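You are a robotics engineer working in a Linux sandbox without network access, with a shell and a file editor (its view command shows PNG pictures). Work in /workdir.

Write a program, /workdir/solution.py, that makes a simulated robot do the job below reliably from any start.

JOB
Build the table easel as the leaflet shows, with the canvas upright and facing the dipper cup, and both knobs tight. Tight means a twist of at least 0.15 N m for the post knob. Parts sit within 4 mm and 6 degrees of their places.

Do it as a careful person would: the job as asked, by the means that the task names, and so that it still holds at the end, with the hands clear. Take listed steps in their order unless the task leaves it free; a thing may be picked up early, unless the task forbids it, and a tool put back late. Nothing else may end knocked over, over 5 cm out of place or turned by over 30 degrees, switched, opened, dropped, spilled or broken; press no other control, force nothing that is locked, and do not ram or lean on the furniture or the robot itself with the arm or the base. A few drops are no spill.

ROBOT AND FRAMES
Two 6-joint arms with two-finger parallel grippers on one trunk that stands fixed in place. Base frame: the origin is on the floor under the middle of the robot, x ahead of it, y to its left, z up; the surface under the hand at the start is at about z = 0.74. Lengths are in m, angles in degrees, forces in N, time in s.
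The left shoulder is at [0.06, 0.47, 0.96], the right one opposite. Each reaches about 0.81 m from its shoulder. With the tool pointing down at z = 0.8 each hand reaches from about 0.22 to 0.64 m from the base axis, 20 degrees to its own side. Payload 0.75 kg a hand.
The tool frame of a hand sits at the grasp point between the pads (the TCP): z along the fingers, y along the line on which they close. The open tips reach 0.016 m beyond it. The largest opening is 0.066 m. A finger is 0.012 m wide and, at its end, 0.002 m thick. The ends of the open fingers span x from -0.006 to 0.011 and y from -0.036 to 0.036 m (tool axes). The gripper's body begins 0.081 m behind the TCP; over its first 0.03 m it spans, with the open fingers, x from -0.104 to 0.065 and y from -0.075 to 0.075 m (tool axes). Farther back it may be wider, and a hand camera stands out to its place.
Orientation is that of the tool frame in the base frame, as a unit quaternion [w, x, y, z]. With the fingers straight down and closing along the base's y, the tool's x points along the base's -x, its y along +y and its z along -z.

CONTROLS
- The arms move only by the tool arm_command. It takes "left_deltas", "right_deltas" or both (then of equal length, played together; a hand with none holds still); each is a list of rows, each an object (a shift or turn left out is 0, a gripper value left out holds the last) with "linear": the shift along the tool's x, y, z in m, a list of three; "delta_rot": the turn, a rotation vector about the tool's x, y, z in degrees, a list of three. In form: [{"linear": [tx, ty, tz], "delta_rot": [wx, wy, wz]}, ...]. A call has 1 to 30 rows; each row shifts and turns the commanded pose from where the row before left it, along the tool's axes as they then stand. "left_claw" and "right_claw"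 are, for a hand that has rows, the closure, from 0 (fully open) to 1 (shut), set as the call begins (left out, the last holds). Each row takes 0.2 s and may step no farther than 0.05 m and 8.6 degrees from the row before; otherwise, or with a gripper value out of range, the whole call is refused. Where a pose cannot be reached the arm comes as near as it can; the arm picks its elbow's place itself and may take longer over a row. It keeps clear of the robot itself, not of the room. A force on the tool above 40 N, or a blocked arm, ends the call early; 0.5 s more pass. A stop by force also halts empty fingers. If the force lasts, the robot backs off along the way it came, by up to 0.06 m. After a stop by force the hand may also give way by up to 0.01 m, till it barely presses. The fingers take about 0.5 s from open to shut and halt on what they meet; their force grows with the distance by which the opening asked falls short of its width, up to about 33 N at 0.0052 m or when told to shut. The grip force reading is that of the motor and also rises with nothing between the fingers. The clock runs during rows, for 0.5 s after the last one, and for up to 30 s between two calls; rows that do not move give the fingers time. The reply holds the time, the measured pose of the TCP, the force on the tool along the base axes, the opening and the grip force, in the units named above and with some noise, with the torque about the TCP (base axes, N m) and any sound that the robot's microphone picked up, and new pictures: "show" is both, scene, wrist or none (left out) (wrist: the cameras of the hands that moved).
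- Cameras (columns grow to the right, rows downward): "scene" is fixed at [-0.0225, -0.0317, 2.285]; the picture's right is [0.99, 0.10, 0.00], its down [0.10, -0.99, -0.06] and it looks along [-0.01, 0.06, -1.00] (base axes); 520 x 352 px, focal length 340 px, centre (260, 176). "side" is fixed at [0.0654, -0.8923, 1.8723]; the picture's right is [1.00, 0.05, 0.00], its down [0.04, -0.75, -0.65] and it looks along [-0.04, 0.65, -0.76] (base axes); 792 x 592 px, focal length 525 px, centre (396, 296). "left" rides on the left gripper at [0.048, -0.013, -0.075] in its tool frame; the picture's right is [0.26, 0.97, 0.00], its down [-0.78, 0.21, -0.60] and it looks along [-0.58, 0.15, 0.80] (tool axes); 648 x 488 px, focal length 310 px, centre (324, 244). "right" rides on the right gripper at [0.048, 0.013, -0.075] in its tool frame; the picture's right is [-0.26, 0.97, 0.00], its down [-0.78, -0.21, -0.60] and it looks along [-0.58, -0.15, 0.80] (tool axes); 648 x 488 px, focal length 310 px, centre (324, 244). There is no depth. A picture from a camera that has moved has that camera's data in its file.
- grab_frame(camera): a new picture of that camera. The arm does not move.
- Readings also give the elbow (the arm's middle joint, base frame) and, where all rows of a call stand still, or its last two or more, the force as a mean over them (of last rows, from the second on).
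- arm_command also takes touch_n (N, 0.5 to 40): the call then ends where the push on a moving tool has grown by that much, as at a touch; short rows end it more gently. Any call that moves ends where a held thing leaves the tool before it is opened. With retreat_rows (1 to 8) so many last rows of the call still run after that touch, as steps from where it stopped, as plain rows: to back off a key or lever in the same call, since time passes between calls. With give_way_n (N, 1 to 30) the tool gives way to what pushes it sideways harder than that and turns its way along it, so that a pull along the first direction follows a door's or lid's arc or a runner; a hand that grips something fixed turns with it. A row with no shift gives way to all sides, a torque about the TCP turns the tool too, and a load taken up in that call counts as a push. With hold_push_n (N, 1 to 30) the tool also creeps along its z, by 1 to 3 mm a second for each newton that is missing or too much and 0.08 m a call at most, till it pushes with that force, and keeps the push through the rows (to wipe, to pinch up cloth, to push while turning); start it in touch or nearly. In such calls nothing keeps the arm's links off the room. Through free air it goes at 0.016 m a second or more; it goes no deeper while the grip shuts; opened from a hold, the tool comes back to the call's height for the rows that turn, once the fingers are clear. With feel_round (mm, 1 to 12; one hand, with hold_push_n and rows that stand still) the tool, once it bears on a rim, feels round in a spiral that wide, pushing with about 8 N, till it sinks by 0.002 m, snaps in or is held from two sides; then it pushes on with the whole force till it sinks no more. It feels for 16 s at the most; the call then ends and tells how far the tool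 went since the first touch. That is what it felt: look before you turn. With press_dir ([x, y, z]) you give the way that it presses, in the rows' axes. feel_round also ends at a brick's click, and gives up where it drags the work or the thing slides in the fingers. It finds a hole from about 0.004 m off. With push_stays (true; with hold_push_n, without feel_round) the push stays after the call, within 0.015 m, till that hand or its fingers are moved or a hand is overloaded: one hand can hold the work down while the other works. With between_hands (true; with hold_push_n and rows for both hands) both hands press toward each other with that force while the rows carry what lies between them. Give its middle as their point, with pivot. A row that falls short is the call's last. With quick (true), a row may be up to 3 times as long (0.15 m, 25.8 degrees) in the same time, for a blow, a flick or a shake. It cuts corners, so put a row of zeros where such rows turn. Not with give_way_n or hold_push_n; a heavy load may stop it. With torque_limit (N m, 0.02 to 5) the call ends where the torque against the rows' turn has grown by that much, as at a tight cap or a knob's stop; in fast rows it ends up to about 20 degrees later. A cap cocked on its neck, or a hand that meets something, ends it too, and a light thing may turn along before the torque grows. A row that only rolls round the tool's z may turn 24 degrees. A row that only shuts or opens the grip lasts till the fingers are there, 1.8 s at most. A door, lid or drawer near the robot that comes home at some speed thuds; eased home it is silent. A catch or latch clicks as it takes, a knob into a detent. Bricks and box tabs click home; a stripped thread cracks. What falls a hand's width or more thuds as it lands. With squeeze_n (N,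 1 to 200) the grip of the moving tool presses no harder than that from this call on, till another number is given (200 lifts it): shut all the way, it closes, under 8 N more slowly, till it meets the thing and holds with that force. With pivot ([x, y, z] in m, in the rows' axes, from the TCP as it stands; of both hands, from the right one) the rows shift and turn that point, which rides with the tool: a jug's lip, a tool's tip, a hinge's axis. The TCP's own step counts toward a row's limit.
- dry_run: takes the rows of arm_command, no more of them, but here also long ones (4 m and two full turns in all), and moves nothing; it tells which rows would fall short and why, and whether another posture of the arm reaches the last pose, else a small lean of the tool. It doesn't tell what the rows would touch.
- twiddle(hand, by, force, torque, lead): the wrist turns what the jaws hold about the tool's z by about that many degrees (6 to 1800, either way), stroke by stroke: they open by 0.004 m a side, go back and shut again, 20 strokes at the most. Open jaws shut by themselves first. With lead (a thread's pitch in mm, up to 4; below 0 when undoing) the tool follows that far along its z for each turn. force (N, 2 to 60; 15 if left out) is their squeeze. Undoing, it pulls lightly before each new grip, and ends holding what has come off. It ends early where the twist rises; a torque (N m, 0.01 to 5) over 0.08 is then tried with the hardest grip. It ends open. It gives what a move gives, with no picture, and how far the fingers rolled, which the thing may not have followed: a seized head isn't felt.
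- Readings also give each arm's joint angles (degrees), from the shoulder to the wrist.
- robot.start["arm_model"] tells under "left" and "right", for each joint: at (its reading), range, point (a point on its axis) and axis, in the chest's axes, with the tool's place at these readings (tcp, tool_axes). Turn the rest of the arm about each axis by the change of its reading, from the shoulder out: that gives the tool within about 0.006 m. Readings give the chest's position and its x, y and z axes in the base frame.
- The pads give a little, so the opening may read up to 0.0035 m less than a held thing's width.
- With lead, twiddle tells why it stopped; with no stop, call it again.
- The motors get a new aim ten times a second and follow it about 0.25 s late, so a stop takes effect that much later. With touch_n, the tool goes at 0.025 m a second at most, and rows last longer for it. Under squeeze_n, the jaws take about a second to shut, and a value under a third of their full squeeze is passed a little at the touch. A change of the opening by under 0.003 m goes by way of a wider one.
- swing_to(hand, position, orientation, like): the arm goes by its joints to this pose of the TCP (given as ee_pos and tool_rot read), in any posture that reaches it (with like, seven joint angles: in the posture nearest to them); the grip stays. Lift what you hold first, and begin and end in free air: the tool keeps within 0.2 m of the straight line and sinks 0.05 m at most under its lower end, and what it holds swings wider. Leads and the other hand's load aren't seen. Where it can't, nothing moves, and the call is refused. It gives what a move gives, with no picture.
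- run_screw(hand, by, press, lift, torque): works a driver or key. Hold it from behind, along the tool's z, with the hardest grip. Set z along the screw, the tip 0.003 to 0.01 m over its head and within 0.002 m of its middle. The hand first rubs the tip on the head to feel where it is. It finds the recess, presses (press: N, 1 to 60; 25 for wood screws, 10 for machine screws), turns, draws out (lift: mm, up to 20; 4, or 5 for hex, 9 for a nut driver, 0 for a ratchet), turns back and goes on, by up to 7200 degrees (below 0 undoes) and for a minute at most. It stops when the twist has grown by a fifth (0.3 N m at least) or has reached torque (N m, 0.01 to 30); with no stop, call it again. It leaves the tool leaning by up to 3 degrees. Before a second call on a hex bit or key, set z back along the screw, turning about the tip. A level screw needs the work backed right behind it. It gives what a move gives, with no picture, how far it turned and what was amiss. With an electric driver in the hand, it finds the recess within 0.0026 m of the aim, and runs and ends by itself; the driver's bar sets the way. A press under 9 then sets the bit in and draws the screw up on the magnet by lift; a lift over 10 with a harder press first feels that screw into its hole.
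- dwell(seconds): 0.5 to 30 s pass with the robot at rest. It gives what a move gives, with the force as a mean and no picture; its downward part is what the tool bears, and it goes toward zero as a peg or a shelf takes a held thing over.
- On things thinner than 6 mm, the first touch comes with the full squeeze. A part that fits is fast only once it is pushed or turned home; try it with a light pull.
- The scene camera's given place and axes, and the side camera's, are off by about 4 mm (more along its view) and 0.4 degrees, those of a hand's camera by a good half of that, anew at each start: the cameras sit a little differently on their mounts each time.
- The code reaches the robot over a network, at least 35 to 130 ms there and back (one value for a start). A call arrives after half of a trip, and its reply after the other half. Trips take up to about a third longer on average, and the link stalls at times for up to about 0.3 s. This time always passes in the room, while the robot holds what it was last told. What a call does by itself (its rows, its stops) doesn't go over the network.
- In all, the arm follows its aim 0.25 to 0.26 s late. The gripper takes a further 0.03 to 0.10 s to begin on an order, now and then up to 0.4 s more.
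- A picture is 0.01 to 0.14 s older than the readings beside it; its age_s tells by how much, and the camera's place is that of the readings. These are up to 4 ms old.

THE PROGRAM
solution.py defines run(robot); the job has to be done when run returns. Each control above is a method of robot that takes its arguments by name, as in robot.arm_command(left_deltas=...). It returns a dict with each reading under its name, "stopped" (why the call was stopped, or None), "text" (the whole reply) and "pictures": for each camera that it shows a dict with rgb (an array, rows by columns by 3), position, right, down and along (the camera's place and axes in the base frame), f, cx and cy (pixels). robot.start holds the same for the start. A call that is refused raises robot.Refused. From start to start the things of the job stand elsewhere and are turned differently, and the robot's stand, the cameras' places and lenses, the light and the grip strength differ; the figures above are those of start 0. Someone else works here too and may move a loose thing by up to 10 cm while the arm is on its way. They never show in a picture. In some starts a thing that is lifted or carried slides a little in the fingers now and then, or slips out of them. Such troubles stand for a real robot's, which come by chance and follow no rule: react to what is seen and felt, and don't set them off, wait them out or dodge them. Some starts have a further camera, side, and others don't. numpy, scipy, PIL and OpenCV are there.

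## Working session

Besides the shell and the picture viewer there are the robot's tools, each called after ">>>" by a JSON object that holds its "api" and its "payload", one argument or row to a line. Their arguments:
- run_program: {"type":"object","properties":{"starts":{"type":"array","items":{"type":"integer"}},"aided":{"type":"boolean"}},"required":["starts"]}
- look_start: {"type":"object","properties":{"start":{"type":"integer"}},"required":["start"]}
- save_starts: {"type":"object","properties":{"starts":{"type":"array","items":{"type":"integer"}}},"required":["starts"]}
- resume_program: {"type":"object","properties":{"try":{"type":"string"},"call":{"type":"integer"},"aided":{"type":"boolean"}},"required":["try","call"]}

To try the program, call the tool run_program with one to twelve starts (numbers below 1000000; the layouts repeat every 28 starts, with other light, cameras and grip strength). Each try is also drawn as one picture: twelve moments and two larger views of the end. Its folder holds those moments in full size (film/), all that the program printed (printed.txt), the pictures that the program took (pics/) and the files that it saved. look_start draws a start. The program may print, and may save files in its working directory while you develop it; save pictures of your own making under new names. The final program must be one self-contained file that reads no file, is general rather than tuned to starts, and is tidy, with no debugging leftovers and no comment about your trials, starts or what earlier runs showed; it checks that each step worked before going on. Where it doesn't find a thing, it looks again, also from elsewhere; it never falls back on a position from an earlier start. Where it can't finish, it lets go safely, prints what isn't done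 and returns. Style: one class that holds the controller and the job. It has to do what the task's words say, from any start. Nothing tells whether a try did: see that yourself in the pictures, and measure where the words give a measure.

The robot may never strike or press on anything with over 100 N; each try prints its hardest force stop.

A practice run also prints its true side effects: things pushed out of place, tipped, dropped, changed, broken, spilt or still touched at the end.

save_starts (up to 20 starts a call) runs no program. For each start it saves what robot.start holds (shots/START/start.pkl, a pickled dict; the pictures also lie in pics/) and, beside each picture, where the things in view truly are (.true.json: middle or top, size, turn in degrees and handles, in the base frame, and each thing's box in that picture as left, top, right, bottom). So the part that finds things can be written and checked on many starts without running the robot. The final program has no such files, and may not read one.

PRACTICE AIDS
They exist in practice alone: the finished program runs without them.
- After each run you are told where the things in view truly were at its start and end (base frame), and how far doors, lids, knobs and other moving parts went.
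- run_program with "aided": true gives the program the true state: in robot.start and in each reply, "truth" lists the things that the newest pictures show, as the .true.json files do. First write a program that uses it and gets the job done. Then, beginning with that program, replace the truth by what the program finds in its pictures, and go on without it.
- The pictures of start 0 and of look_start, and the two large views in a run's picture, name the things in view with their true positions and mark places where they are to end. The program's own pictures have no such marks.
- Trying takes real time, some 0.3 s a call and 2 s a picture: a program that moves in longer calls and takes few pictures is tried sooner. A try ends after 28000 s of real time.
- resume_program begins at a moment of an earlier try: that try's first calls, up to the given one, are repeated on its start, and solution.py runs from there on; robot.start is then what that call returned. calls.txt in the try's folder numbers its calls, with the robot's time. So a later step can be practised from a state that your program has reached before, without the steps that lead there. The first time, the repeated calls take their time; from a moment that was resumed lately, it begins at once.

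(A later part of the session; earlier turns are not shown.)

```bash
cd /workdir; cat src/e_control.py
```

```text
# ---------------------------------------------------------------- the easel

SITE = (340, 0, -90)
LIFT = 45.0
TOUCH = 10.0
TIGHT, FIRM = 0.23, 0.19
STROKE, FREE_THREAD = 300, 5 * 360
KIT = ("holder", "canvas", "ledge", "rail", "clamp", "collar", "collar", "cup", "leaflet",
       "knob", "knob")
LOOSE = ("collar", "ledge", "clamp", "rail", "knob", "cup")
SOCKET_FLOOR, COLLAR_TOP = 10.0, BLOCK_TOP + 26
WOOD_TOP, STUD_TOP = SOCKET_FLOOR + WOOD_LENGTH, SOCKET_FLOOR + POST_LENGTH
GROOVE_FLOOR, RECESS_FLOOR = COLLAR_TOP + 11.5, 12.0


def new_step(kind, x, y, z, mouth, peak, home=-1.5):
    """A part's seat on the foot, and three heights over it: where the part enters its fit, where it
    passes over all that is in the way, and how far down the hand takes it."""
    return Record(kind=kind, seat=shift(x, y, z), entry=mouth - z, rise=peak + 15 - z, home=home,
                  part=None, prepared=kind not in LOOSE)


def leaflet_steps():
    return [
        *(new_step("post", x, POST_LINE, SOCKET_FLOOR, BLOCK_TOP, 48) for x in POSTS_AT[::-1]),
        *(new_step("collar", x, POST_LINE, BLOCK_TOP, WOOD_TOP, STUD_TOP) for x in POSTS_AT),
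        new_step("ledge", 0, POST_LINE - 10, COLLAR_TOP, WOOD_TOP, STUD_TOP),
        new_step("canvas", 0, POST_LINE, GROOVE_FLOOR, COLLAR_TOP + 16, STUD_TOP),
        new_step("clamp", 0, POST_LINE, GROOVE_FLOOR + 86, WOOD_TOP, STUD_TOP),
        new_step("rail", 0, POST_LINE, WOOD_TOP, STUD_TOP, STUD_TOP + 5),
        *(new_step("knob", x, POST_LINE, WOOD_TOP + 12, STUD_TOP, STUD_TOP + 5, home=4.5)
          for x in POSTS_AT),
        new_step("cup", 0, RECESS_AT, RECESS_FLOOR, PLATE, 40, home=1.5)]


def make_grips(points, yaws, tilts, best_tilt, width, leans=0, skews=0, shortfalls=0, **traits):
    """Tool poses in a thing's frame, for points given as (x, y, z, cost). A tilt above 0 lowers the
    side with the hand's camera. For awkward places the hand may also lean across the thing, stand
    askew or stop short; `pulled` is how the thing would move if it came into line with the jaws.
    `margin` is the least room that a grip needs, and `berth` is kept from other things on top."""
    index, yaw, tilt, lean, skew, short = grid(range(len(points)), yaws, tilts, leans, skews,
                                               shortfalls).T
    x, y, z, cost = np.array(points, float)[index.astype(int)].T
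    pulled = (shift(x, y - 0.33 * lean, z + np.radians(abs(lean)) * width / 2)
              @ turn(Z, skew) @ turn(X, lean) @ shift(-x, -y, -z))
    tool = shift(x, y, z) @ turn(Z, yaw) @ turn(Y, 180 - tilt) @ shift(-PAD[X], 0, -PAD[Z] - short)
    cost += 0.4 * abs(tilt - best_tilt) + 2 * (abs(lean) + short) + abs(skew)
    awkward = lean.any() or short.any()
    usual = {"opening": width + 14 + 2 * awkward, "margin": 0.2 if awkward else 1.5, "berth": 0}
    return Record(tool=pulled @ tool, pulled=pulled, width=width, cost=cost, sink=0.14 * abs(lean),
                  **{**usual, **traits})


def along_bar(cost):
    return [(x, 0, 13.5, cost * abs(x)) for x in span(88, 44)]


TWO_WAYS, FOUR_WAYS, ALL_WAYS = (0, 180), range(0, 360, 90), range(0, 360, 15)
GRIPS = {
    "foot": make_grips([(x, POST_LINE + y, 34, abs(y) / 3) for y in (0, -12, 12) for x in POSTS_AT],
                       (90, 270), span(40, 10), 0, 36, berth=14),
    "post": make_grips([(0, 0, 60, 0), (0, 0, 75, 2)], FOUR_WAYS, range(45, 86, 5), 55, 14),
    "collar": make_grips([(0, 0, 15, 0)], FOUR_WAYS, range(-60, 71, 2), 50, 26),
    "ledge": make_grips([(x, 0, 13.5, abs(x) / 2) for x in (0, 5, -5)], TWO_WAYS, span(50, 2),
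                        18, 48),
    "canvas": make_grips([(0, 0, 78, 0)], TWO_WAYS, span(50, 5), 15, 16, opening=40),
    "clamp": make_grips([(0, 0, 13.5, 0)], TWO_WAYS, span(50, 5), 15, 28),
    "rail": make_grips([(0, 0, 13.5, 0)], TWO_WAYS, span(50, 5), 15, 24),
    "knob": make_grips([(0, 0, 15, 0)], ALL_WAYS, span(50, 10), 0, 26),
    "cup": make_grips([(0, 0, 22, 0)], ALL_WAYS, span(50, 10), 30, 38),
}
# Good enough to move a part to a better spot on the table, not to mount it.
AWKWARD_GRIPS = {
    "collar": make_grips([(0, 0, 14, 0)], FOUR_WAYS, (-45, -30, 30, 40, 46, 50, 54, 58), 50, 26,
                         skews=span(24, 8), shortfalls=(0, 6, 11, 15)),
    "ledge": make_grips(along_bar(0.4), TWO_WAYS, span(50, 10), 0, 48, span(8, 4), span(10, 10)),
    "clamp": make_grips(along_bar(0.3), TWO_WAYS, span(50, 10), 0, 28, span(14, 7), span(10, 10)),
    "rail": make_grips(along_bar(0.3), TWO_WAYS, span(50, 10), 0, 24, span(16, 4), span(10, 10)),
    "knob": make_grips([(0, 0, 15, 0)], ALL_WAYS, (-50, -45, 45, 50, 55), 0, 26, shortfalls=(3, 6)),
    "cup": make_grips([(0, 0, 20, 0)], ALL_WAYS, (-50, -45, 45, 50, 55, 60), 0, 38,
                      shortfalls=(3, 6)),
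}
SCREWING = make_grips([(0, 0, 14, 0)], ALL_WAYS, 0, 0, 26)
SCREWING.tool = SCREWING.tool @ shift(PAD[X], 0, 0)
SLEEVING = make_grips([(0, 0, 15, 0)], FOUR_WAYS, range(52, 71), 54, 26)
# Shut fingertips, corner first, just over the holes of a bar.
HOOKS = {kind: make_grips([(x, y, SHAPES[kind].size[Z] + 10, 0) for x in POSTS_AT], ALL_WAYS,
                          (-45, 45), 45, 0, shortfalls=5, opening=1)
         for kind, y in (("ledge", 10), ("clamp", 0), ("rail", 0))}
MOUNTING_GRIPS = {**GRIPS, "knob": SCREWING, "collar": SLEEVING}
# How far from its middle a part meets its guides.
FITS = {"ledge": (80, 0), "clamp": (80, 0), "rail": (80, 0), "canvas": (60, 0), "cup": (14, 14)}

# How a part may come to lie rolled over.
ROLLS = {"ledge": (0, 90, 180), "clamp": (0, 90, 180), "rail": (0, 90)}

# Expected size of each arm's errors: joint zeros, camera mount, place of the shoulder.
TUNE_SPREAD = np.array([1.5, 1.5, 1.5, 3, 3, 2, 1.5, 1.5, 1.5, .2, .2, .2, 4, 4, 4, .7, .7, .7])


def new_thing(kind, pose):
    return Record(kind=kind, shape=SHAPES[kind], pose=pose, seat=None,
                  support=0.0, shown=0.0, merit=0.0)


def new_move(option, up, index):
    """Taking or leaving a thing with one of the grips of an option."""
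    grips = option.grips
    return Record(arm=option.arm, thing=option.thing, goal=option.pose, final=True,
                  cost=option.costs[up, index], bend=1 - 2 * up, grip=grips.tool[index],
                  sink=grips.sink[index], width=grips.width, opening=grips.opening)


def all_moves(options):
    return [new_move(option, up, index) for option in options
            for up, index in np.argwhere(np.isfinite(option.costs))]


def ways_to_lie(kind):
    """Groups of the poses in which a thing may lie on a spot of the table, the likelier first."""
    if kind == "canvas":
        return [[shift(0, 0, 6)], lying_poses(SHAPES[kind], (-17, 17), heights=6)]
    if kind not in ROLLS:
        return [[np.eye(4)]]
    return [lying_poses(SHAPES[kind], ROLLS[kind], pitches, height)
            for pitches, height in ((0, 0), ((5, 10, 15), 0), ((0, 7), PLATE))]


def fallen_grips(part):
    """Grips from above on a part that lies rolled over, which leave its middle free."""
    lying, = lying_poses(part.shape, roll_of(part.pose))
    length, width, height = abs(lying[:3, :3]) @ part.shape.size
    points = [(x * length, 0, max(height - 12, 13.5), 20 * abs(x)) for x in (-.4, -.3, .3, .4)]
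    grips = make_grips(points, TWO_WAYS, span(40, 10), 0, width)
    grips.tool = inv(lying) @ grips.tool
    return grips


def tuned_base(hand, tune):
    return shift(*SHOULDER[hand]) @ twist(tune[12:]) @ inv(shift(*SHOULDER[hand]))


def tuned_tool(hand, tune, joints):
    return tuned_base(hand, tune) @ tool_pose(hand, joints + tune[:6])


def tuned_mount(hand, tune):
    return CAMERA[hand] @ twist(tune[6:12])


def way_out(tool, rise):
    """Where the empty hand comes from and goes back to: along its fingers if it leans far."""
    return np.where(tool[..., 2:3, 2:3] > -0.75, tool @ shift(0, 0, -60), shift(0, 0, rise) @ tool)


def hands_apart(moves):
    """Whether two hands can hold a thing at once with the grips of these moves."""
    hands = [moved_balls(move.grip, hand_balls(move.arm.hand, move.opening)) for move in moves]
    return gaps_between(*hands) > 15


def cheapest(moves):
    return min(filter(None, moves), key=lambda move: move.cost, default=None)


def without(things, *unwanted):
    return [thing for thing in things if all(thing is not other for other in unwanted)]


# ---------------------------------------------------------------- controller and job

class EaselBuilder:
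    def __init__(self, robot):
        self.robot = robot
        self.arms = {hand: Record(hand=hand, tune=np.zeros(18), bias=0, load=None, shut=False)
                     for hand in HANDS}
        self.things = []
        self.foot = self.site = self.front = self.table_ends = None
        self.steps = leaflet_steps()
        self.sightings = []
        self.random = np.random.default_rng(0)
        self.read(robot.start)
        for arm in self.arms.values():
            arm.aim = arm.target = arm.joints
            arm.way = np.zeros(6)

    # ------------------------------------------------------------ state of the arms

    def read(self, reply):
        for hand, arm in self.arms.items():
            w, x, y, z = reply[hand + "_tool_rot"]
            tool = shift(*np.multiply(reply[hand + "_ee_pos"], 1000))
            tool[:3, :3] = Rotation.from_quat([x, y, z, w]).as_matrix()
            rounded = np.delete(reply[hand + "_joint angles"], 2)
            exact = joint_angles(hand, tool, np.copysign(1, rounded[4]))
            arm.joints = exact if abs(exact - rounded).max() < 1.5 else rounded
            arm.opening = reply[hand + "_gripper_width"] * 1000
            arm.push = reply[hand + "_ft_force"][Z]
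            if arm.load:
                arm.load.pose = self.tool(arm) @ arm.hold
        return reply

    def other(self, arm):
        return self.arms[HANDS[arm.hand == "left"]]

    def free_arms(self):
        return [arm for arm in self.arms.values() if not arm.load]

    def tool(self, arm, joints=None):
        return tuned_tool(arm.hand, arm.tune, arm.joints if joints is None else joints)

    def solve(self, arm, tool, bend=None):
        bend = np.sign(arm.joints[4]) if bend is None else bend
        tool = inv(tuned_base(arm.hand, arm.tune)) @ tool
        return joint_angles(arm.hand, tool, bend) - arm.tune[:6]

    def body(self, arm, joints=None, opening=None):
        """Balls that fill the hand and the arm."""
        joints = arm.joints if joints is None else joints
        base = tuned_base(arm.hand, arm.tune)
        upper, fore, tool = (base @ link for link in links(arm.hand, joints + arm.tune[:6]))
        return np.concatenate([
            moved_balls(tool, hand_balls(arm.hand, arm.opening if opening is None else opening)),
            moved_balls(fore, grid(range(0, 300, 40), 0, 0, 40)),
            moved_balls(upper, grid(0, 0, range(100, 301, 50), 45))], -2)

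    def parked_partner(self, arm):
        return self.body(self.other(arm), PARKED)

    def clearance(self, arm, joints, opening=None, scene=None, partner=None):
        """The least gap round the arm and its load, for each row of joint angles. A load also
        keeps its distance from the table's edge."""
        opening = arm.opening if opening is None else opening
        things = without(scene or self.things, arm.load) + [TABLE_TOP, PLATFORM]
        partner = self.body(self.other(arm)) if partner is None else partner
        rows, least = joints.reshape(-1, 6), np.empty(joints.shape[:-1])
        for some in batches(len(rows), 400):
            balls = self.body(arm, rows[some], opening)
            room = [stand_gap(arm.hand, rows[some], opening)]
            if arm.load:
                poses = self.tool(arm, rows[some]) @ arm.hold
                balls = np.concatenate([balls, moved_balls(poses, arm.load.shape.balls)], -2)
                room.append(np.maximum(poses[:, X, 3] - self.front, 5))
            room += [gaps(balls, things), gaps_between(balls[:, ::2], partner[::2]) - 20]
            least.flat[some] = np.min(room, axis=0)
        return least

    # ------------------------------------------------------------ moving

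    def way_is_free(self, arm, stops, margins, cruising):
        """Whether the arm passes through the stops with a gap that grows from the margins at
        both ends to the cruising one."""
        if slack(stops[1:]).min() < 0 or (arm.load and np.ptp(np.sign(stops[:, 4]))):
            return False
        marks = np.r_[0, np.cumsum(abs(np.diff(stops, axis=0)) @ TRAVEL)]
        for pace in (100, 10):
            gone = np.linspace(0, marks[-1], int(marks[-1] / pace) + 3)
            joints = np.transpose([np.interp(gone, marks, angles) for angles in stops.T])
            needed = np.minimum(margins[0] + 0.1 * gone, margins[1] + 0.1 * gone[::-1])
            if (self.clearance(arm, joints) < np.minimum(needed, cruising)).any():
                return False
        return True

    def route(self, arm, goal, direct):
        """A free way to the goal, as the joint angles to pass through."""
        ends = np.array([arm.joints, goal])
        room = self.clearance(arm, ends)
        margins = np.minimum(room - 0.2 * abs(room), 20) - 0.5
        if direct and self.way_is_free(arm, ends, margins, 30):
            return ends
        for attempt in range(800):
            noise = self.random.normal(0, 1, (2, 6)) * (1, .6, 1, 1, 1, 1) - (0, 1.5, 0, 0, 0, 0)
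            detour = np.clip(ends + noise * (2 + attempt % 200 / 7), LOWEST, HIGHEST)
            detour[:, 2] = np.maximum(detour[:, 2], np.clip(ends[:, 2], 40, 60))
            stops = np.array([arm.joints, *detour, goal])
            cruising = (30, 20, 12, min(margins))[attempt // 200]
            if self.way_is_free(arm, stops, margins, cruising):
                return stops
        raise RuntimeError(f"the {arm.hand} arm found no free way")

    def swing(self, arm, goal):
        """Takes the arm through free air to the given joint angles. After a stop or a refusal it
        plans anew from where it is, in shorter legs."""
        hitches = 0
        for _ in range(6):
            if abs(arm.joints - goal).max() < 1.5:
                return
            stops, legs = self.route(arm, goal, direct=hitches < 2), []
            for a, b in zip(stops, stops[1:]):
                count = abs((b - a) / (35, 25, 35, 70, 60, 100)).max() * (1 + 2 * hitches)
                legs += [leg for leg in np.linspace(a, b, int(count) + 2)[1:] if abs(leg[4]) > 12]
            hitches += not all(self.swing_leg(arm, leg) for leg in legs)
        raise RuntimeError(f"the {arm.hand} arm does not get through")

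    def park(self):
        for arm in self.free_arms():
            self.swing(arm, PARKED)

    def swing_leg(self, arm, joints):
        """True if the arm went all the way."""
        way = np.tanh((joints - arm.joints) / 0.3)
        aim = joints - lag(arm.hand, joints, way)
        tool = tool_pose(arm.hand, aim)
        x, y, z, w = Rotation.from_matrix(tool[:3, :3]).as_quat().tolist()
        try:
            reply = self.robot.swing_to(
                hand=arm.hand, position=(tool[:3, 3] / 1000).tolist(), orientation=[w, x, y, z],
                like=np.insert(aim, 2, 0).tolist())
        except self.robot.Refused:
            return False
        arm.aim, arm.target, arm.way, arm.bias = aim, joints, way, 0
        return not self.take_note(arm, reply)["stopped"]

    def steer(self, arm, aims, **options):
        """Sends the arm's aim through the given joint angles, one row for each."""
        tools = tool_pose(arm.hand, np.vstack([arm.aim, aims]))
        rows = [{"linear": (step[:3] / 1000).tolist(), "delta_rot": step[3:].tolist()}
                for step in untwist(inv(tools[:-1]) @ tools[1:])]
        for i in range(0, len(rows), 30):
            part = {arm.hand + "_deltas": rows[i:i + 30]}
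            arm.aim = aims[i:i + 30][-1]
            reply = self.take_note(arm, self.robot.arm_command(**part, **options))
            if reply["stopped"]:
                break
        return reply

    def take_note(self, arm, reply):
        """Takes in the reply to a move. Raises LookupError if the load has left the fingers."""
        self.read(reply)
        if reply["stopped"]:
            arm.aim, arm.target = arm.joints - lag(arm.hand, arm.joints, 0) - arm.bias, arm.joints
        if arm.load and arm.opening < arm.move.width - 6:
            lost, arm.load = arm.load, None
            raise LookupError(f"the {lost.kind} slipped out of the fingers", lost)
        return reply

    def follow(self, arm, path, **options):
        """Takes the joints along a path, aiming off to allow for their sag and friction."""
        aims = []
        for joints in path:
            arm.way, arm.target = np.clip(arm.way + (joints - arm.target) / 0.06, -1, 1), joints
            aims.append(joints - lag(arm.hand, joints, arm.way) - arm.bias)
        return self.steer(arm, np.array(aims), **options)

    def line(self, arm, start, goal, pace):
        """Joint angles along a straight line of the tool, `pace` millimetres apart."""
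        motion = untwist(inv(start) @ goal)
        count = int(max(norm(motion[:3]) / pace, norm(motion[3:]) / (0.4 * pace))) + 1
        path = self.solve(arm, start @ twist(np.linspace(0, 1, count + 1)[1:, None] * motion))
        if np.isnan(path).any():
            raise RuntimeError(f"the {arm.hand} arm cannot reach that far")
        return path

    def glide(self, arm, goal, pace=10.0):
        self.follow(arm, self.line(arm, self.tool(arm, arm.target), goal, pace))

    def feel_down(self, arm, goal, heights):
        """Takes the tool down through these heights over the goal, until it bears on something."""
        enough = TOUCH
        for height in heights:
            self.glide(arm, shift(0, 0, height) @ goal, 4)
            if arm.push > enough:
                break
            enough = min(enough, max(arm.push, 1) + 4)

    def settle(self, arm, goal, points=((0, 0, 0),), tolerance=0.7):
        """Brings points of the tool exactly to their places for the goal, or over them if it bears
        on something. Each try backs off a little and comes down again, so that friction acts alike,
        and allows for the last miss."""
        for gain in (1, .7, .5, .5):
            target, above = self.solve(arm, shift(0, 0, (0, 5)) @ goal)
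            back = above + np.where(above < target, -0.15, 0.15)
            if np.isnan(above - target).any():
                raise RuntimeError(f"the {arm.hand} arm cannot reach that far")
            away = self.line(arm, self.tool(arm, arm.target), self.tool(arm, back), 12)
            self.follow(arm, [*away, *np.linspace(back, target, 10)])
            miss = apply(self.tool(arm), np.array(points)) - apply(goal, np.array(points))
            if norm(miss * (1, 1, 0.5)).max() < tolerance:
                break
            if arm.push > TOUCH:
                goal = shift(0, 0, max(miss[:, Z].mean(), 0) + 1) @ goal
            else:
                arm.bias = np.clip(arm.bias + gain * (arm.joints - target), -1, 1)

    def rub(self, arm, goal, points, radius):
        """Eases off and takes points of the tool twice round their places for the goal."""
        drift = (apply(self.tool(arm), points) - apply(goal, points)).mean(0)
        angles = np.linspace(0, 4 * np.pi, 28)
        swell = np.sqrt(np.clip(np.sin(angles / 4), 0, 1))
        motions = shift(radius * swell * np.cos(angles) - swell * drift[X] / 2,
                        radius * swell * np.sin(angles) - swell * drift[Y] / 2, 2 * swell)
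        self.follow(arm, self.solve(arm, motions @ goal))

    def roll(self, arm, degrees, pace=23.0, **options):
        """Turns the hand about its own axis, clockwise as seen along the fingers."""
        change = np.array([0, 0, 0, 0, 0, SIDE[arm.hand] * degrees])
        steps = np.linspace(0, 1, int(abs(degrees) / pace) + 2)[1:, None]
        arm.target = arm.target + change
        return self.steer(arm, arm.aim + steps * change, **options)

    def set_jaws(self, arm, opening):
        """Opens or shuts the fingers, and again if a stop has halted them."""
        arm.shut = opening == 0
        claw = {arm.hand + "_claw": float(np.clip(1 - opening / FULL_OPENING, 0, 1))}
        for _ in range(3):
            if not self.steer(arm, np.array([arm.aim] * 5), **claw)["stopped"]:
                break

    # ------------------------------------------------------------ looking

    def look(self, *arms):
        """New views from the cameras of these arms."""
        rows = {arm.hand + "_deltas": [{}] for arm in arms}
        reply = self.read(self.robot.arm_command(**rows, show="wrist"))
        return [self.make_view(arm, reply["pictures"][arm.hand]) for arm in arms]

    def make_view(self, arm, picture):
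        mount = tuned_mount(arm.hand, arm.tune)
        view = Record(hand=arm.hand, joints=arm.joints, pose=self.tool(arm) @ mount, maps=None,
                      focal=picture["f"], centre=np.array([picture["cx"], picture["cy"]]) - 0.5,
                      image=cv2.GaussianBlur(picture["rgb"].astype(np.uint8), (0, 0), 0.7),
                      balls=self.body(self.other(arm)))
        view.free = finger_free(view, mount, arm.opening)
        return view

    def viewpoints(self, arm, target, distances, slopes):
        """Joint angles that show the target in the half of the picture that the fingers leave
        free, with the place of the camera for each."""
        bearing, slope, roll, distance = grid(range(0, 360, 15), slopes, range(0, 360, 15),
                                              distances).T
        cameras = (shift(*target) @ turn(Z, bearing) @ turn(Y, 90 + slope) @ turn(Z, roll)
                   @ shift(0, 0, -distance) @ turn(X, -15))
        tools = cameras @ inv(tuned_mount(arm.hand, arm.tune))
        joints = np.vstack([self.solve(arm, tools, bend) for bend in (1, -1)])
        usable = (slack(joints) > 6) & (joints[:, 2] > 35)
        return joints[usable], np.vstack([cameras[:, :3, 3]] * 2)[usable]

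    def go_and_see(self, arm, points, distances, slopes, across=(0, 0, 0), partner=None):
        """Brings the camera to a near place with a free line of sight to the points, if possible
        one that crosses the given direction."""
        middle = points.mean(0)
        joints, eyes = self.viewpoints(arm, middle, distances, slopes)
        cost = (abs(joints - arm.joints) @ (.2, .2, .2, .1, .1, .05) + 0.2 * norm(eyes - middle)
                + 80 * abs(unit((eyes - middle) * (1, 1, 0)) @ across))
        partner = self.body(self.other(arm)) if partner is None else partner
        order, best = np.argsort(cost), (np.inf, None)
        for some in (order[part] for part in batches(len(order), 100)):
            if cost[some[0]] < best[0]:
                for i in some[self.clearance(arm, joints[some], partner=partner) > 25]:
                    if cost[i] < best[0]:
                        hidden = blocked(points, eyes[i], self.things, partner).mean()
                        best = min(best, (cost[i] + 150 * hidden, joints[i]), key=first)
        if best[1] is not None:
            self.swing(arm, best[1])
        return best[1] is not None

    def note_sighting(self, view, foot, place):
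        """Keeps where a view shows the foot that stands at this place, as a measure of the arm's
        errors. Sightings that share a place are of the same pose."""
        if foot.support > 0.55 and foot.shown > 30:
            self.sightings.append(Record(hand=view.hand, joints=view.joints, place=place,
                                         seen=inv(view.pose) @ foot.pose,
                                         trust=np.linalg.cholesky(inv(foot.doubt)).T))

    def learn_from_easel(self, views):
        before = self.foot.pose
        place = on_table(*before[:2, 3], heading(before))
        for view in views:
            loose = [(self.foot, UNKNOWN)] + [(part, MOUNTED * 2) for part in self.mounted()]
            self.set_easel(before)
            fit([view], loose, self.things, (3, 2, 2))
            self.note_sighting(view, self.foot, place)
        self.set_easel(place)
        if self.sightings[-1].place is place:
            self.calibrate()

    def calibrate(self):
        """Finds the errors of both arms from all sightings of the foot."""
        feet = np.array([s.place for s in self.sightings])
        groups, member = np.unique(feet[:, 0, 3], return_inverse=True)
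        unseen = inv(np.array([s.seen for s in self.sightings]))
        joints, trust, hands = (np.array([getattr(s, key) for s in self.sightings])
                                for key in ("joints", "trust", "hand"))

        def misfit(values):
            x, y, yaw = values[36:].reshape(-1, 3)[member].T
            cameras = np.empty_like(feet)
            for hand, tune in zip(HANDS, values[:36].reshape(2, 18)):
                own = hands == hand
                cameras[own] = tuned_tool(hand, tune, joints[own]) @ tuned_mount(hand, tune)
            errors = untwist(unseen @ inv(cameras) @ feet @ shift(x, y, 0) @ turn(Z, yaw))
            errors = (trust @ errors[..., None])[..., 0]
            errors /= (1 + norm(errors)[:, None] ** 2 / 16) ** 0.3
            return np.r_[errors.ravel(), values[:36] / np.tile(TUNE_SPREAD, 2), values[36:] / 50]

        start = np.r_[np.ravel([arm.tune for arm in self.arms.values()]), np.zeros(3 * len(groups))]
        result = least_squares(misfit, start, method="lm", ftol=1e-4)
        for arm, tune in zip(self.arms.values(), result.x[:36].reshape(2, 18)):
            arm.tune = tune
        x, y, yaw = result.x[36:].reshape(-1, 3)[member[-1]]
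        self.set_easel(feet[-1] @ shift(x, y, 0) @ turn(Z, yaw))
        return norm(result.fun[:6 * len(feet)].reshape(-1, 6))
```

```bash
cd /workdir; cat src/f_afind.py src/f_plan.py
```

```text
    # ------------------------------------------------------------ finding the things

    def look_down_at(self, arm, spots, distance=380):
        """Views of spots on the table from high above."""
        views = []
        for x, y in spots:
            if self.go_and_see(arm, np.array([(x, y, TABLE)]), (distance,), (65, 77, 89)):
                views += self.look(arm)
        return views

    def overview(self, arm):
        side = -SIDE[arm.hand]
        views = self.look_down_at(arm, ((290, 350 * side), (560, 370 * side),
                                        (600, 100 * side), (300, 70 * side)))
        self.swing(arm, PARKED)
        return views

    def sight_foot(self, arm):
        """Looks about until this arm's camera, still uncorrected, shows the foot well."""
        spots = [(400, 50), (520, -50), (400, -150), (450, 200), (330, -30), (580, 100)]
        for spot in ([self.foot.pose[:2, 3]] if self.foot else []) + spots:
            for view in self.look_down_at(arm, [spot]):
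                for _, pose in likely_poses(mosaics([view]), SHAPES["foot"], np.eye(4), 2):
                    foot = new_thing("foot", pose)
                    fit([view], [(foot, UNKNOWN)], [], (8, 6, 4, 3, 2, 2))
                    if foot.support > 0.7 and foot.shown > 100:
                        self.foot = self.foot or new_thing("foot", pose)
                        self.note_sighting(view, foot, self.foot.pose)
                        return self.swing(arm, PARKED)
        raise RuntimeError("the easel's foot was not found")

    def circle_foot(self, arm):
        """Sights the foot from seven postures that differ as much as they can."""
        joints, _ = self.viewpoints(arm, self.foot.pose[:3, 3], (340, 380), (50, 60, 70, 80, 89))
        joints = self.random.permutation(joints)[:1500]
        joints = joints[self.clearance(arm, joints) > 20]
        postures, views = [joints[norm(joints - arm.joints).argmin()]], []
        while len(postures) < 7:
            apart = norm((joints[:, None] - np.array(postures)) * (1, 1, 1, .6, .8, .4)).min(1)
            postures.append(joints[apart.argmax()])
        while postures:
            self.swing(arm, postures.pop(norm(np.array(postures) - arm.joints).argmin()))
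            views += self.look(arm)
            view, foot = views[-1], new_thing("foot", self.foot.pose)
            turns = grid(0, 0, 0, span(6, .5), span(6, .5), span(6, 2))
            foot.pose = hunt([view], [foot], view.pose, turns, []) @ foot.pose
            fit([view], [(foot, UNKNOWN)], [], (8, 6, 4, 3, 2, 2))
            self.note_sighting(view, foot, self.sightings[0].place)
        return views

    def survey(self):
        """Learns the arms' errors from views of the foot, then finds everything on the table."""
        self.things, self.foot, self.sightings, views = [UNSEEN], None, [], []
        self.park()
        for arm in self.arms.values():
            self.sight_foot(arm)
        self.calibrate()
        for arm in self.arms.values():
            views += self.circle_foot(arm) + self.overview(arm)
        misfits = self.calibrate()
        if len(misfits) < 10 or np.median(misfits) > 3:
            return False
        for view in views:
            tune = self.arms[view.hand].tune
            view.pose = tuned_tool(view.hand, tune, view.joints) @ tuned_mount(view.hand, tune)
        self.things, mosaic = [self.foot], mosaics(views)
        for kind in KIT:
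            self.add(self.find(kind, ways_to_lie(kind)[0][0], views, mosaic), views)
        self.front = max(table_front(mosaic), self.extent(X)[0] - 70)
        self.table_ends = self.fence()
        self.things.append(self.table_ends)
        return True

    def extent(self, axis):
        """From where to where the job's own things lie."""
        values = np.hstack([apply(thing.pose, thing.shape.points)[:, axis] for thing in self.things
                            if thing.kind not in ("leaflet", "obstacle")])
        return values.min(), values.max()

    def fence(self):
        """The two ends of the table, where other work lies."""
        right, left = self.extent(Y)
        return obstacle((170, 1000, max(450, left + 50), 900, 0, 830),
                        (170, 1000, -900, min(-450, right - 50), 0, 830))

    def no_ground(self, overhang):
        """Where nothing may be put."""
        off_the_edge = obstacle((-400, self.front - overhang, -900, 900, 0, 830))
        return [PLATFORM, self.table_ends, off_the_edge]

    def find(self, kind, lying, views, mosaic, middle=(450, 0), reach=(600, 560)):
        """The best match for a thing of this kind that lies this way, clear of known things."""
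        matches = [new_thing(kind, np.eye(4))]
        likely = [(merit / (1 + norm((pose[:2, 3] - middle) / reach) ** 8), pose)
                  for merit, pose in likely_poses(mosaic, SHAPES[kind], lying, 300)]
        for merit, pose in sorted(likely, key=first, reverse=True):
            if gap_to(new_thing(kind, pose), self.things + [PLATFORM]) < -3:
                continue
            if kind == "leaflet":
                slides = grid(span(100, 3), 0, 0, 0, 0, 0)
                leaflet = new_thing(kind, pose)
                nearest = best_views(views, leaflet, self.things, 4)
                pose = hunt(nearest, [leaflet], pose, slides, self.things) @ pose
            for flip in TWO_WAYS[:1 + (kind == "ledge")]:
                thing = new_thing(kind, pose @ turn(Z, flip))
                scene = self.things + [new_thing(part.kind, pose @ part.seat)
                                       for part in self.mounted() if kind == "foot"]
                fit(best_views(views, thing, scene), [(thing, support_at(pose))], scene,
                    (5, 4, 3, 2))
                thing.merit = merit * thing.support ** 2
                matches.append(thing)
            if len(matches) > 8:
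                break
        return max(matches, key=lambda thing: thing.merit)

    def add(self, thing, views):
        """Takes a thing into the scene, with what belongs to it."""
        if thing.kind == "canvas":
            painted = []
            for side in (-1, 1):
                face = grid(span(50, 5), 8.5 * side, range(25, 85, 5))
                red, _, blue = colour_of(views, thing, face, self.things).T + 0.01
                painted.append((np.log(blue / red) > 0.3).sum() / (len(blue) + 20))
            thing.pose = thing.pose @ turn(Z, 180 * np.argmax(painted))
            self.things.append(new_thing("rest", on_table(*thing.pose[:2, 3], heading(thing.pose))))
        self.things.append(thing)
        if thing.kind == "foot":
            self.foot = thing
            self.set_easel(thing.pose)
            self.things += self.mounted()
        if thing.kind == "holder":
            posts = [new_thing("post", thing.pose @ shift(x, 0, 6)) for x in (-35, 35)]
            for post in posts:
                nearest = best_views(views, post, self.things)
                fit(nearest, [(post, ON_TABLE)], self.things, (4, 3, 2))
            self.things += sorted(posts, key=lambda post: post.support)[len(self.mounted("post")):]

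    def belongings(self, thing):
        """What stands on a thing or under it, and so moves with it."""
        kinds = {"post": ("holder", "post"), "canvas": ("rest",)}.get(thing.kind, ())
        others = [other for other in self.things if other.kind in kinds and other.seat is None]
        return self.mounted() if thing is self.foot else others

    def locate(self, thing, views):
        """Finds a thing near its supposed place. Raises LookupError if it is gone."""
        yaws = {15: 0, 90: span(24, 3)}.get(thing.shape.period, span(10, 1))
        before, held = thing.pose, any(arm.load is thing for arm in self.arms.values())
        plane = before if held else before @ turn(X, -roll_of(before))
        thing.pose = hunt(views, [thing], plane, grid(span(9, 1), span(9, 1), 0, 0, 0, yaws),
                          self.things) @ before
        fit(views, [(thing, support_at(before))], self.things, (4, 3, 2, 2))
        if thing.support < 0.4:
            thing.pose = before
            raise LookupError(f"the {thing.kind} is not where it was", thing)

    def seek(self, lost):
        """Looks for a thing that has moved: round its last place, then all over the table."""
        x, y = lost.pose[:2, 3]
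        group = [lost, *self.belongings(lost)]
        top = TABLE + 30 + max(thing.shape.size[Z] for thing in group)
        guard = obstacle((x - 200, x + 200, y - 200, y + 200, 0, top))
        if all(arm.load is None or arm.load is lost for arm in self.arms.values()):
            self.withdraw()
        fences = [thing for thing in self.things if thing.kind == "obstacle"]
        known = without(self.things, *group, *fences)
        kind, views = "holder" if lost.kind == "post" else lost.kind, []
        for wide in (False, True):
            self.things = known + fences + [guard]
            self.park()
            if wide:
                views += sum(map(self.overview, self.free_arms()), [])
            else:
                nearest = min(self.free_arms(), key=lambda arm: SIDE[arm.hand] * y)
                views += self.look_down_at(nearest, grid((x - 40, x + 40), (y - 40, y + 40)),
                                           max(320, top - TABLE + 150))
            self.things, mosaic = list(known), mosaics(views)
            for lyings in ways_to_lie(kind):
                found = max((self.find(kind, lying, views, mosaic, (x, y), 800 if wide else 200)
                             for lying in lyings), key=lambda thing: thing.merit * thing.shown)
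                if found.merit > (0.15 if wide else 0.3):
                    self.add(found, views)
                    return self.things.append(self.fence())
        raise RuntimeError(f"the {lost.kind} was not found again")

    # ------------------------------------------------------------ choosing grips

    def rate(self, arm, thing, pose, rise, grips, scene, wanted=True):
        """The cost of each wanted grip, with the wrist bent either way, for taking or leaving the
        thing at this pose by a vertical stroke of `rise`. Infinite where it cannot be done."""
        cost = np.full((2, len(grips.tool)), np.inf)
        up, index = np.nonzero(np.broadcast_to(wanted, cost.shape))
        heights = np.linspace(0, rise, int(rise / 30) + 2)
        stroke = (shift(0, 0, heights) @ pose)[:, None] @ grips.tool[index]
        away = way_out(stroke[0], rise)
        tools = np.concatenate([stroke, [(stroke[0] + away) / 2, away]])
        joints = self.solve(arm, tools, 1 - 2 * up)
        room = slack(joints).min(0)
        usable = (room > grips.margin) & (np.ptp(joints, axis=0).max(-1) < 90)
        if usable.any():
            joints, room = joints[:, usable], room[usable]
            gap = self.clearance(arm, joints, grips.opening, without(scene, thing),
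                                 self.parked_partner(arm))
            hand = moved_balls(self.tool(arm, joints[0]), hand_balls(arm.hand, grips.opening))
            fingers, palm = (gaps(balls, [Record(shape=thing.shape, pose=pose)])
                             for balls in np.split(hand, [2 * len(FINGER_BALLS)], axis=1))
            tight = np.min([gap.min(0) - grips.berth, gap[-1] - 8, 2 * fingers - 2, palm - 3], 0)
            cost[up[usable], index[usable]] = (
                np.where(tight > grips.margin, 0, np.inf) + 3 * np.maximum(8 - tight, 0)
                + np.maximum(14 - room, 0) + 10 * np.maximum(3 - np.minimum(tight, room), 0)
                + 0.4 * np.maximum(55 - joints[..., 2].min(0), 0))
        return cost

    def options(self, thing, poses, rise, grips, scene, wanted=True):
        """For each arm and each of the poses that it can serve, the costs of the grips there."""
        options = []
        for arm, pose in itertools.product(self.arms.values(), poses):
            costs = grips.cost + self.rate(arm, thing, pose, rise, grips, scene, wanted)
            options.append(Record(arm=arm, thing=thing, pose=pose, grips=grips, costs=costs))
        return [option for option in options if np.isfinite(option.costs).any()]

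    def seat_options(self, step, part, scene):
        turns = range(0, 360, max(90, part.shape.period))
        poses = self.site @ step.seat @ turn(Z, turns)
        return self.options(part, poses, step.rise, MOUNTING_GRIPS[step.kind], scene)

    def best_move(self, thing, options, pose, scene, few=False):
        """The best of the options, or of a few of the better ones, that also lets the hand take or
        leave the thing at this pose."""
        moves = []
        for arm in self.arms.values():
            own = [option for option in options if option.arm is arm]
            if not own:
                continue
            costs = np.array([option.costs for option in own])
            promise = costs.min(0) + self.random.uniform(0, 30, costs.shape[1:])
            wanted = promise < (np.sort(promise, axis=None)[24] if few else np.inf)
            costs += self.rate(arm, thing, pose, LIFT, own[0].grips, scene, wanted)
            k, up, index = np.unravel_index(costs.argmin(), costs.shape)
            moves.append(new_move(own[k], up, index))
            moves[-1].thing, moves[-1].cost = thing, costs.min()
        return cheapest(move for move in moves if move.cost < np.inf)

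    def taking_options(self, part):
        """The ways to take a part from where it lies: awkward ones only if there is no good one."""
        options = self.options(part, [part.pose], LIFT, GRIPS[part.kind], self.things)
        if any(option.costs.min() < 45 for option in options):
            return options
        grips = AWKWARD_GRIPS[part.kind]
        room = gap_to(part, without(self.things, part) + [PLATFORM], part.pose @ grips.pulled)
        wanted = room > min(4, room.max() - 2)
        return self.options(part, [part.pose], LIFT, grips, self.things, wanted) or options

    def scene_at(self, step):
        """The things as they will stand when this step begins."""
        earlier = list(itertools.takewhile(lambda other: other is not step, self.steps))
        gone = {"foot"} | {other.kind for other in earlier}
        return ([thing for thing in self.things if thing.kind not in gone]
                + [new_thing("foot", self.site)]
                + [new_thing(other.kind, self.site @ other.seat) for other in earlier])

    def candidates(self, step):
        """The parts that are left for a step, first the one that lies on the side of its seat."""
        parts = [thing for thing in self.things if thing.kind == step.kind and thing.seat is None]
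        return sorted(parts, key=lambda part: part.pose[1, 3] * step.seat[0, 3])

    def free_spots(self, part, taboo):
        """Poses on the table with room round the part, the handier ones mostly first."""
        x, y, yaw = grid(range(250, 610, 25), span(450, 25), range(0, 360, 30)).T
        effort = norm(np.c_[x, y] - (part.pose[:2, 3] + self.site[:2, 3]) / 2)
        order = np.argsort(effort + self.random.uniform(0, 250, len(x)))
        others = [*without(self.things, part), *self.no_ground(0), *taboo]
        for some in np.array_split(order, 50):
            poses = on_table(x[some], y[some], yaw[some])
            yield from poses[gap_to(part, others, poses) > 22]

    def move_aside(self, part, step, taboo=()):
        """A move to a free spot on the table: one from which the part can go straight to the seat
        of this step, or else one that is halfway there."""
        taking, future, moves = self.taking_options(part), self.scene_at(step), []
        onward = self.seat_options(step, part, future)
        for spot in itertools.islice(self.free_spots(part, taboo), 600 if taking else 0):
            move = self.best_move(part, taking, spot, self.things, few=True)
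            if move:
                later = self.best_move(part, onward, spot, future, few=True)
                move.goal, move.final, move.halfway = spot, False, not later
                move.cost += later.cost if later else 200 + norm(spot[:2, 3] - self.site[:2, 3]) / 2
                moves.append(move)
                if sum(not other.halfway for other in moves) == 10:
                    break
        return cheapest(moves)

    def straight_move(self, step, parts, scene):
        onward = self.seat_options(step, parts[0], scene)
        return cheapest(self.best_move(part, onward, part.pose, scene) for part in parts)

    def plan_in_one_go(self, step, parts):
        """The move for a part that cannot be set down on the way. If the arm would have to stretch
        too far, it comes in lower, between the posts."""
        for limit in itertools.count(35, 8):
            move = self.straight_move(step, parts, self.things)
            if (move and move.cost < limit) or step.rise < step.entry + 60:
                return move
            step.rise -= 15

    def plan(self, step):
        """The next move for a step: to the seat if that can be done, else to a better spot."""
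        parts = self.candidates(step)
        if step.kind not in LOOSE:
            return self.plan_in_one_go(step, parts)
        moves = itertools.chain((self.straight_move(step, [part], self.things) for part in parts),
                                (self.move_aside(part, step) for part in parts))
        return next(filter(None, moves), None)

    def plan_handover(self, part):
        """Two moves that set a fallen part upright: one hand takes it as it lies and holds it out,
        the other takes it over and leaves it on a free spot."""
        spots = sample(self.free_spots(part, ()), 80)
        giving = all_moves(self.options(part, [part.pose], LIFT, fallen_grips(part), self.things))
        taking = all_moves(self.options(part, spots, LIFT, GRIPS[part.kind], self.things))
        pairs = [pair for arm in self.arms.values() for pair in itertools.product(
            (move for move in giving if move.arm is arm),
            sample((move for move in taking if move.arm is not arm), 300))]
        pairs.sort(key=lambda pair: pair[0].cost + pair[1].cost + self.random.uniform(0, 30))
        for give, take in itertools.islice(filter(hands_apart, pairs), 100):
            meeting = self.meeting_pose(give, take)
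            if meeting is not None:
                give.goal = meeting
                return give, take
        raise RuntimeError(f"the {part.kind} lies rolled over and cannot be set upright")

    def meeting_pose(self, *moves):
        """A low pose in the air at which both hands can hold the thing with these grips."""
        part = moves[0].thing
        places = self.random.uniform((280, -200, 840), (520, 200, 1120), (6000, 3))
        poses = shift(*places[places[:, Z].argsort()].T)
        poses[:, :3, :3] = Rotation.from_quat(self.random.normal(0, 1, (6000, 4))).as_matrix()
        others, strokes = without(self.things, part), []
        for move in moves:
            tools = np.stack([poses @ move.grip, way_out(poses @ move.grip, LIFT)], 1)
            strokes.append(self.solve(move.arm, tools, move.bend))
        strokes = np.stack(strokes, 1)
        usable = ((slack(strokes) > 12) & (strokes[..., 2] > 55)).all((1, 2))
        usable &= (np.ptp(strokes, axis=2) < 40).all((1, 2))
        for pose, joints in zip(poses[usable], strokes[usable]):
            bodies, room = [], [gap_to(part, others, pose)]
            for move, own in zip(moves, joints):
                bodies.append(self.body(move.arm, own, move.opening))
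                room.append(self.clearance(move.arm, own, move.opening, others,
                                           self.parked_partner(move.arm)))
            room.append(gaps_between(bodies[0], bodies[1].reshape(-1, 4)) + 15)
            if np.hstack(room).min() > 20:
                return pose
        return None

    # ------------------------------------------------------------ planning the foot's place

    def loose_parts(self):
        return [thing for thing in self.things if thing.kind in LOOSE and thing.seat is None]

    def foot_path(self, site):
        """Poses that take the foot to the site clear of what must stay and past few loose parts,
        and the cost of that."""
        loose = self.loose_parts()
        fixed = without(self.things, self.foot, *loose) + self.no_ground(20)
        start, end = self.foot.pose[:2, 3], site[:2, 3]
        short = wrap(heading(site) - heading(self.foot.pose))
        margin = min(12, gap_to(self.foot, fixed) - 1)
        progress, best = np.linspace(0, 1, 25), (None, np.inf)
        for sweep, detour, turning in itertools.product(
                {short, short - np.copysign(360 * (abs(short) > 120), short)},
                grid(span(40, 40), span(40, 40)), ((0, 1), (0, .5), (.5, 1), (.4, .6))):
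            places = (start + progress[:, None] * (end - start)
                      + (1 - abs(2 * progress[:, None] - 1)) * detour)
            yaws = heading(self.foot.pose) + np.interp(progress, turning, (0, sweep))
            path = on_table(*places.T, yaws)
            cost = 0.3 * norm(detour) + 0.1 * abs(sweep) - 5 * np.ptp(turning)
            if cost < best[1]:
                room = gap_to(self.foot, fixed, path).min()
                if room > margin:
                    cost += 2 * max(20 - room, 0) + 25 * len(self.swept(path, loose))
                    best = min(best, (path, cost), key=second)
        return best

    def swept(self, path, parts):
        foot = new_thing("foot", np.eye(4))
        return [part for part in parts if gap_to(part, [foot], inv(path) @ part.pose).min() < 14]

    def choose_site(self):
        """A place for the easel that both hands reach, and that the posts and the canvas can be
        brought to in one go."""
        fixed = without(self.things, self.foot, *self.loose_parts()) + self.no_ground(20)
        offsets = grid(span(40, 20), span(60, 20), span(15, 15))
        sites = on_table(*(offsets + SITE).T)
        room = gap_to(self.foot, fixed, sites)
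        cost = norm(offsets) + 3 * np.maximum(35 - room, 0)
        for self.site in sites[np.argsort(cost)[:40]]:
            if all(self.straight_move(step, self.candidates(step), self.scene_at(step))
                   for step in self.steps if step.kind not in LOOSE):
                if self.foot_path(self.site)[0] is not None:
                    return
        raise RuntimeError("there is no place to build the easel")

    def plan_clearing(self, step, path):
        """A move that takes the part for a step out of the foot's way, or to a spot from which it
        can go straight to its seat. None if there is no need or no way yet."""
        part = self.candidates(step)[0]
        swept = self.swept(path, [part])
        if not swept and self.straight_move(step, [part], self.scene_at(step)):
            return None
        move = self.move_aside(part, step, [new_thing("foot", pose) for pose in path[::-3]])
        return move if move and (swept or not move.halfway) else None

    def plan_drag(self, path):
        """The grip that takes the foot farthest along its path, with the part that it covers."""
        grips, moves = GRIPS["foot"], []
        for arm in self.arms.values():
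            costs, joints = grips.cost, None
            for count, pose in enumerate(path, 1):
                before, joints = joints, np.array([self.solve(arm, pose @ grips.tool, bend)
                                                   for bend in (1, -1)])
                going = np.isfinite(costs) & (count == 1 or abs(joints - before).max(-1) < 40)
                costs = np.maximum(costs, grips.cost + self.rate(
                    arm, self.foot, pose, LIFT, grips, self.things, going))
                if np.isinf(costs).all():
                    break
                option = Record(arm=arm, thing=self.foot, pose=pose, grips=grips,
                                costs=costs - 5 * count - 30 * (count == len(path)))
                moves.append(new_move(option, *np.unravel_index(costs.argmin(), costs.shape)))
                moves[-1].path = path[:count]
        return cheapest(move for move in moves if len(move.path) > 2)
```

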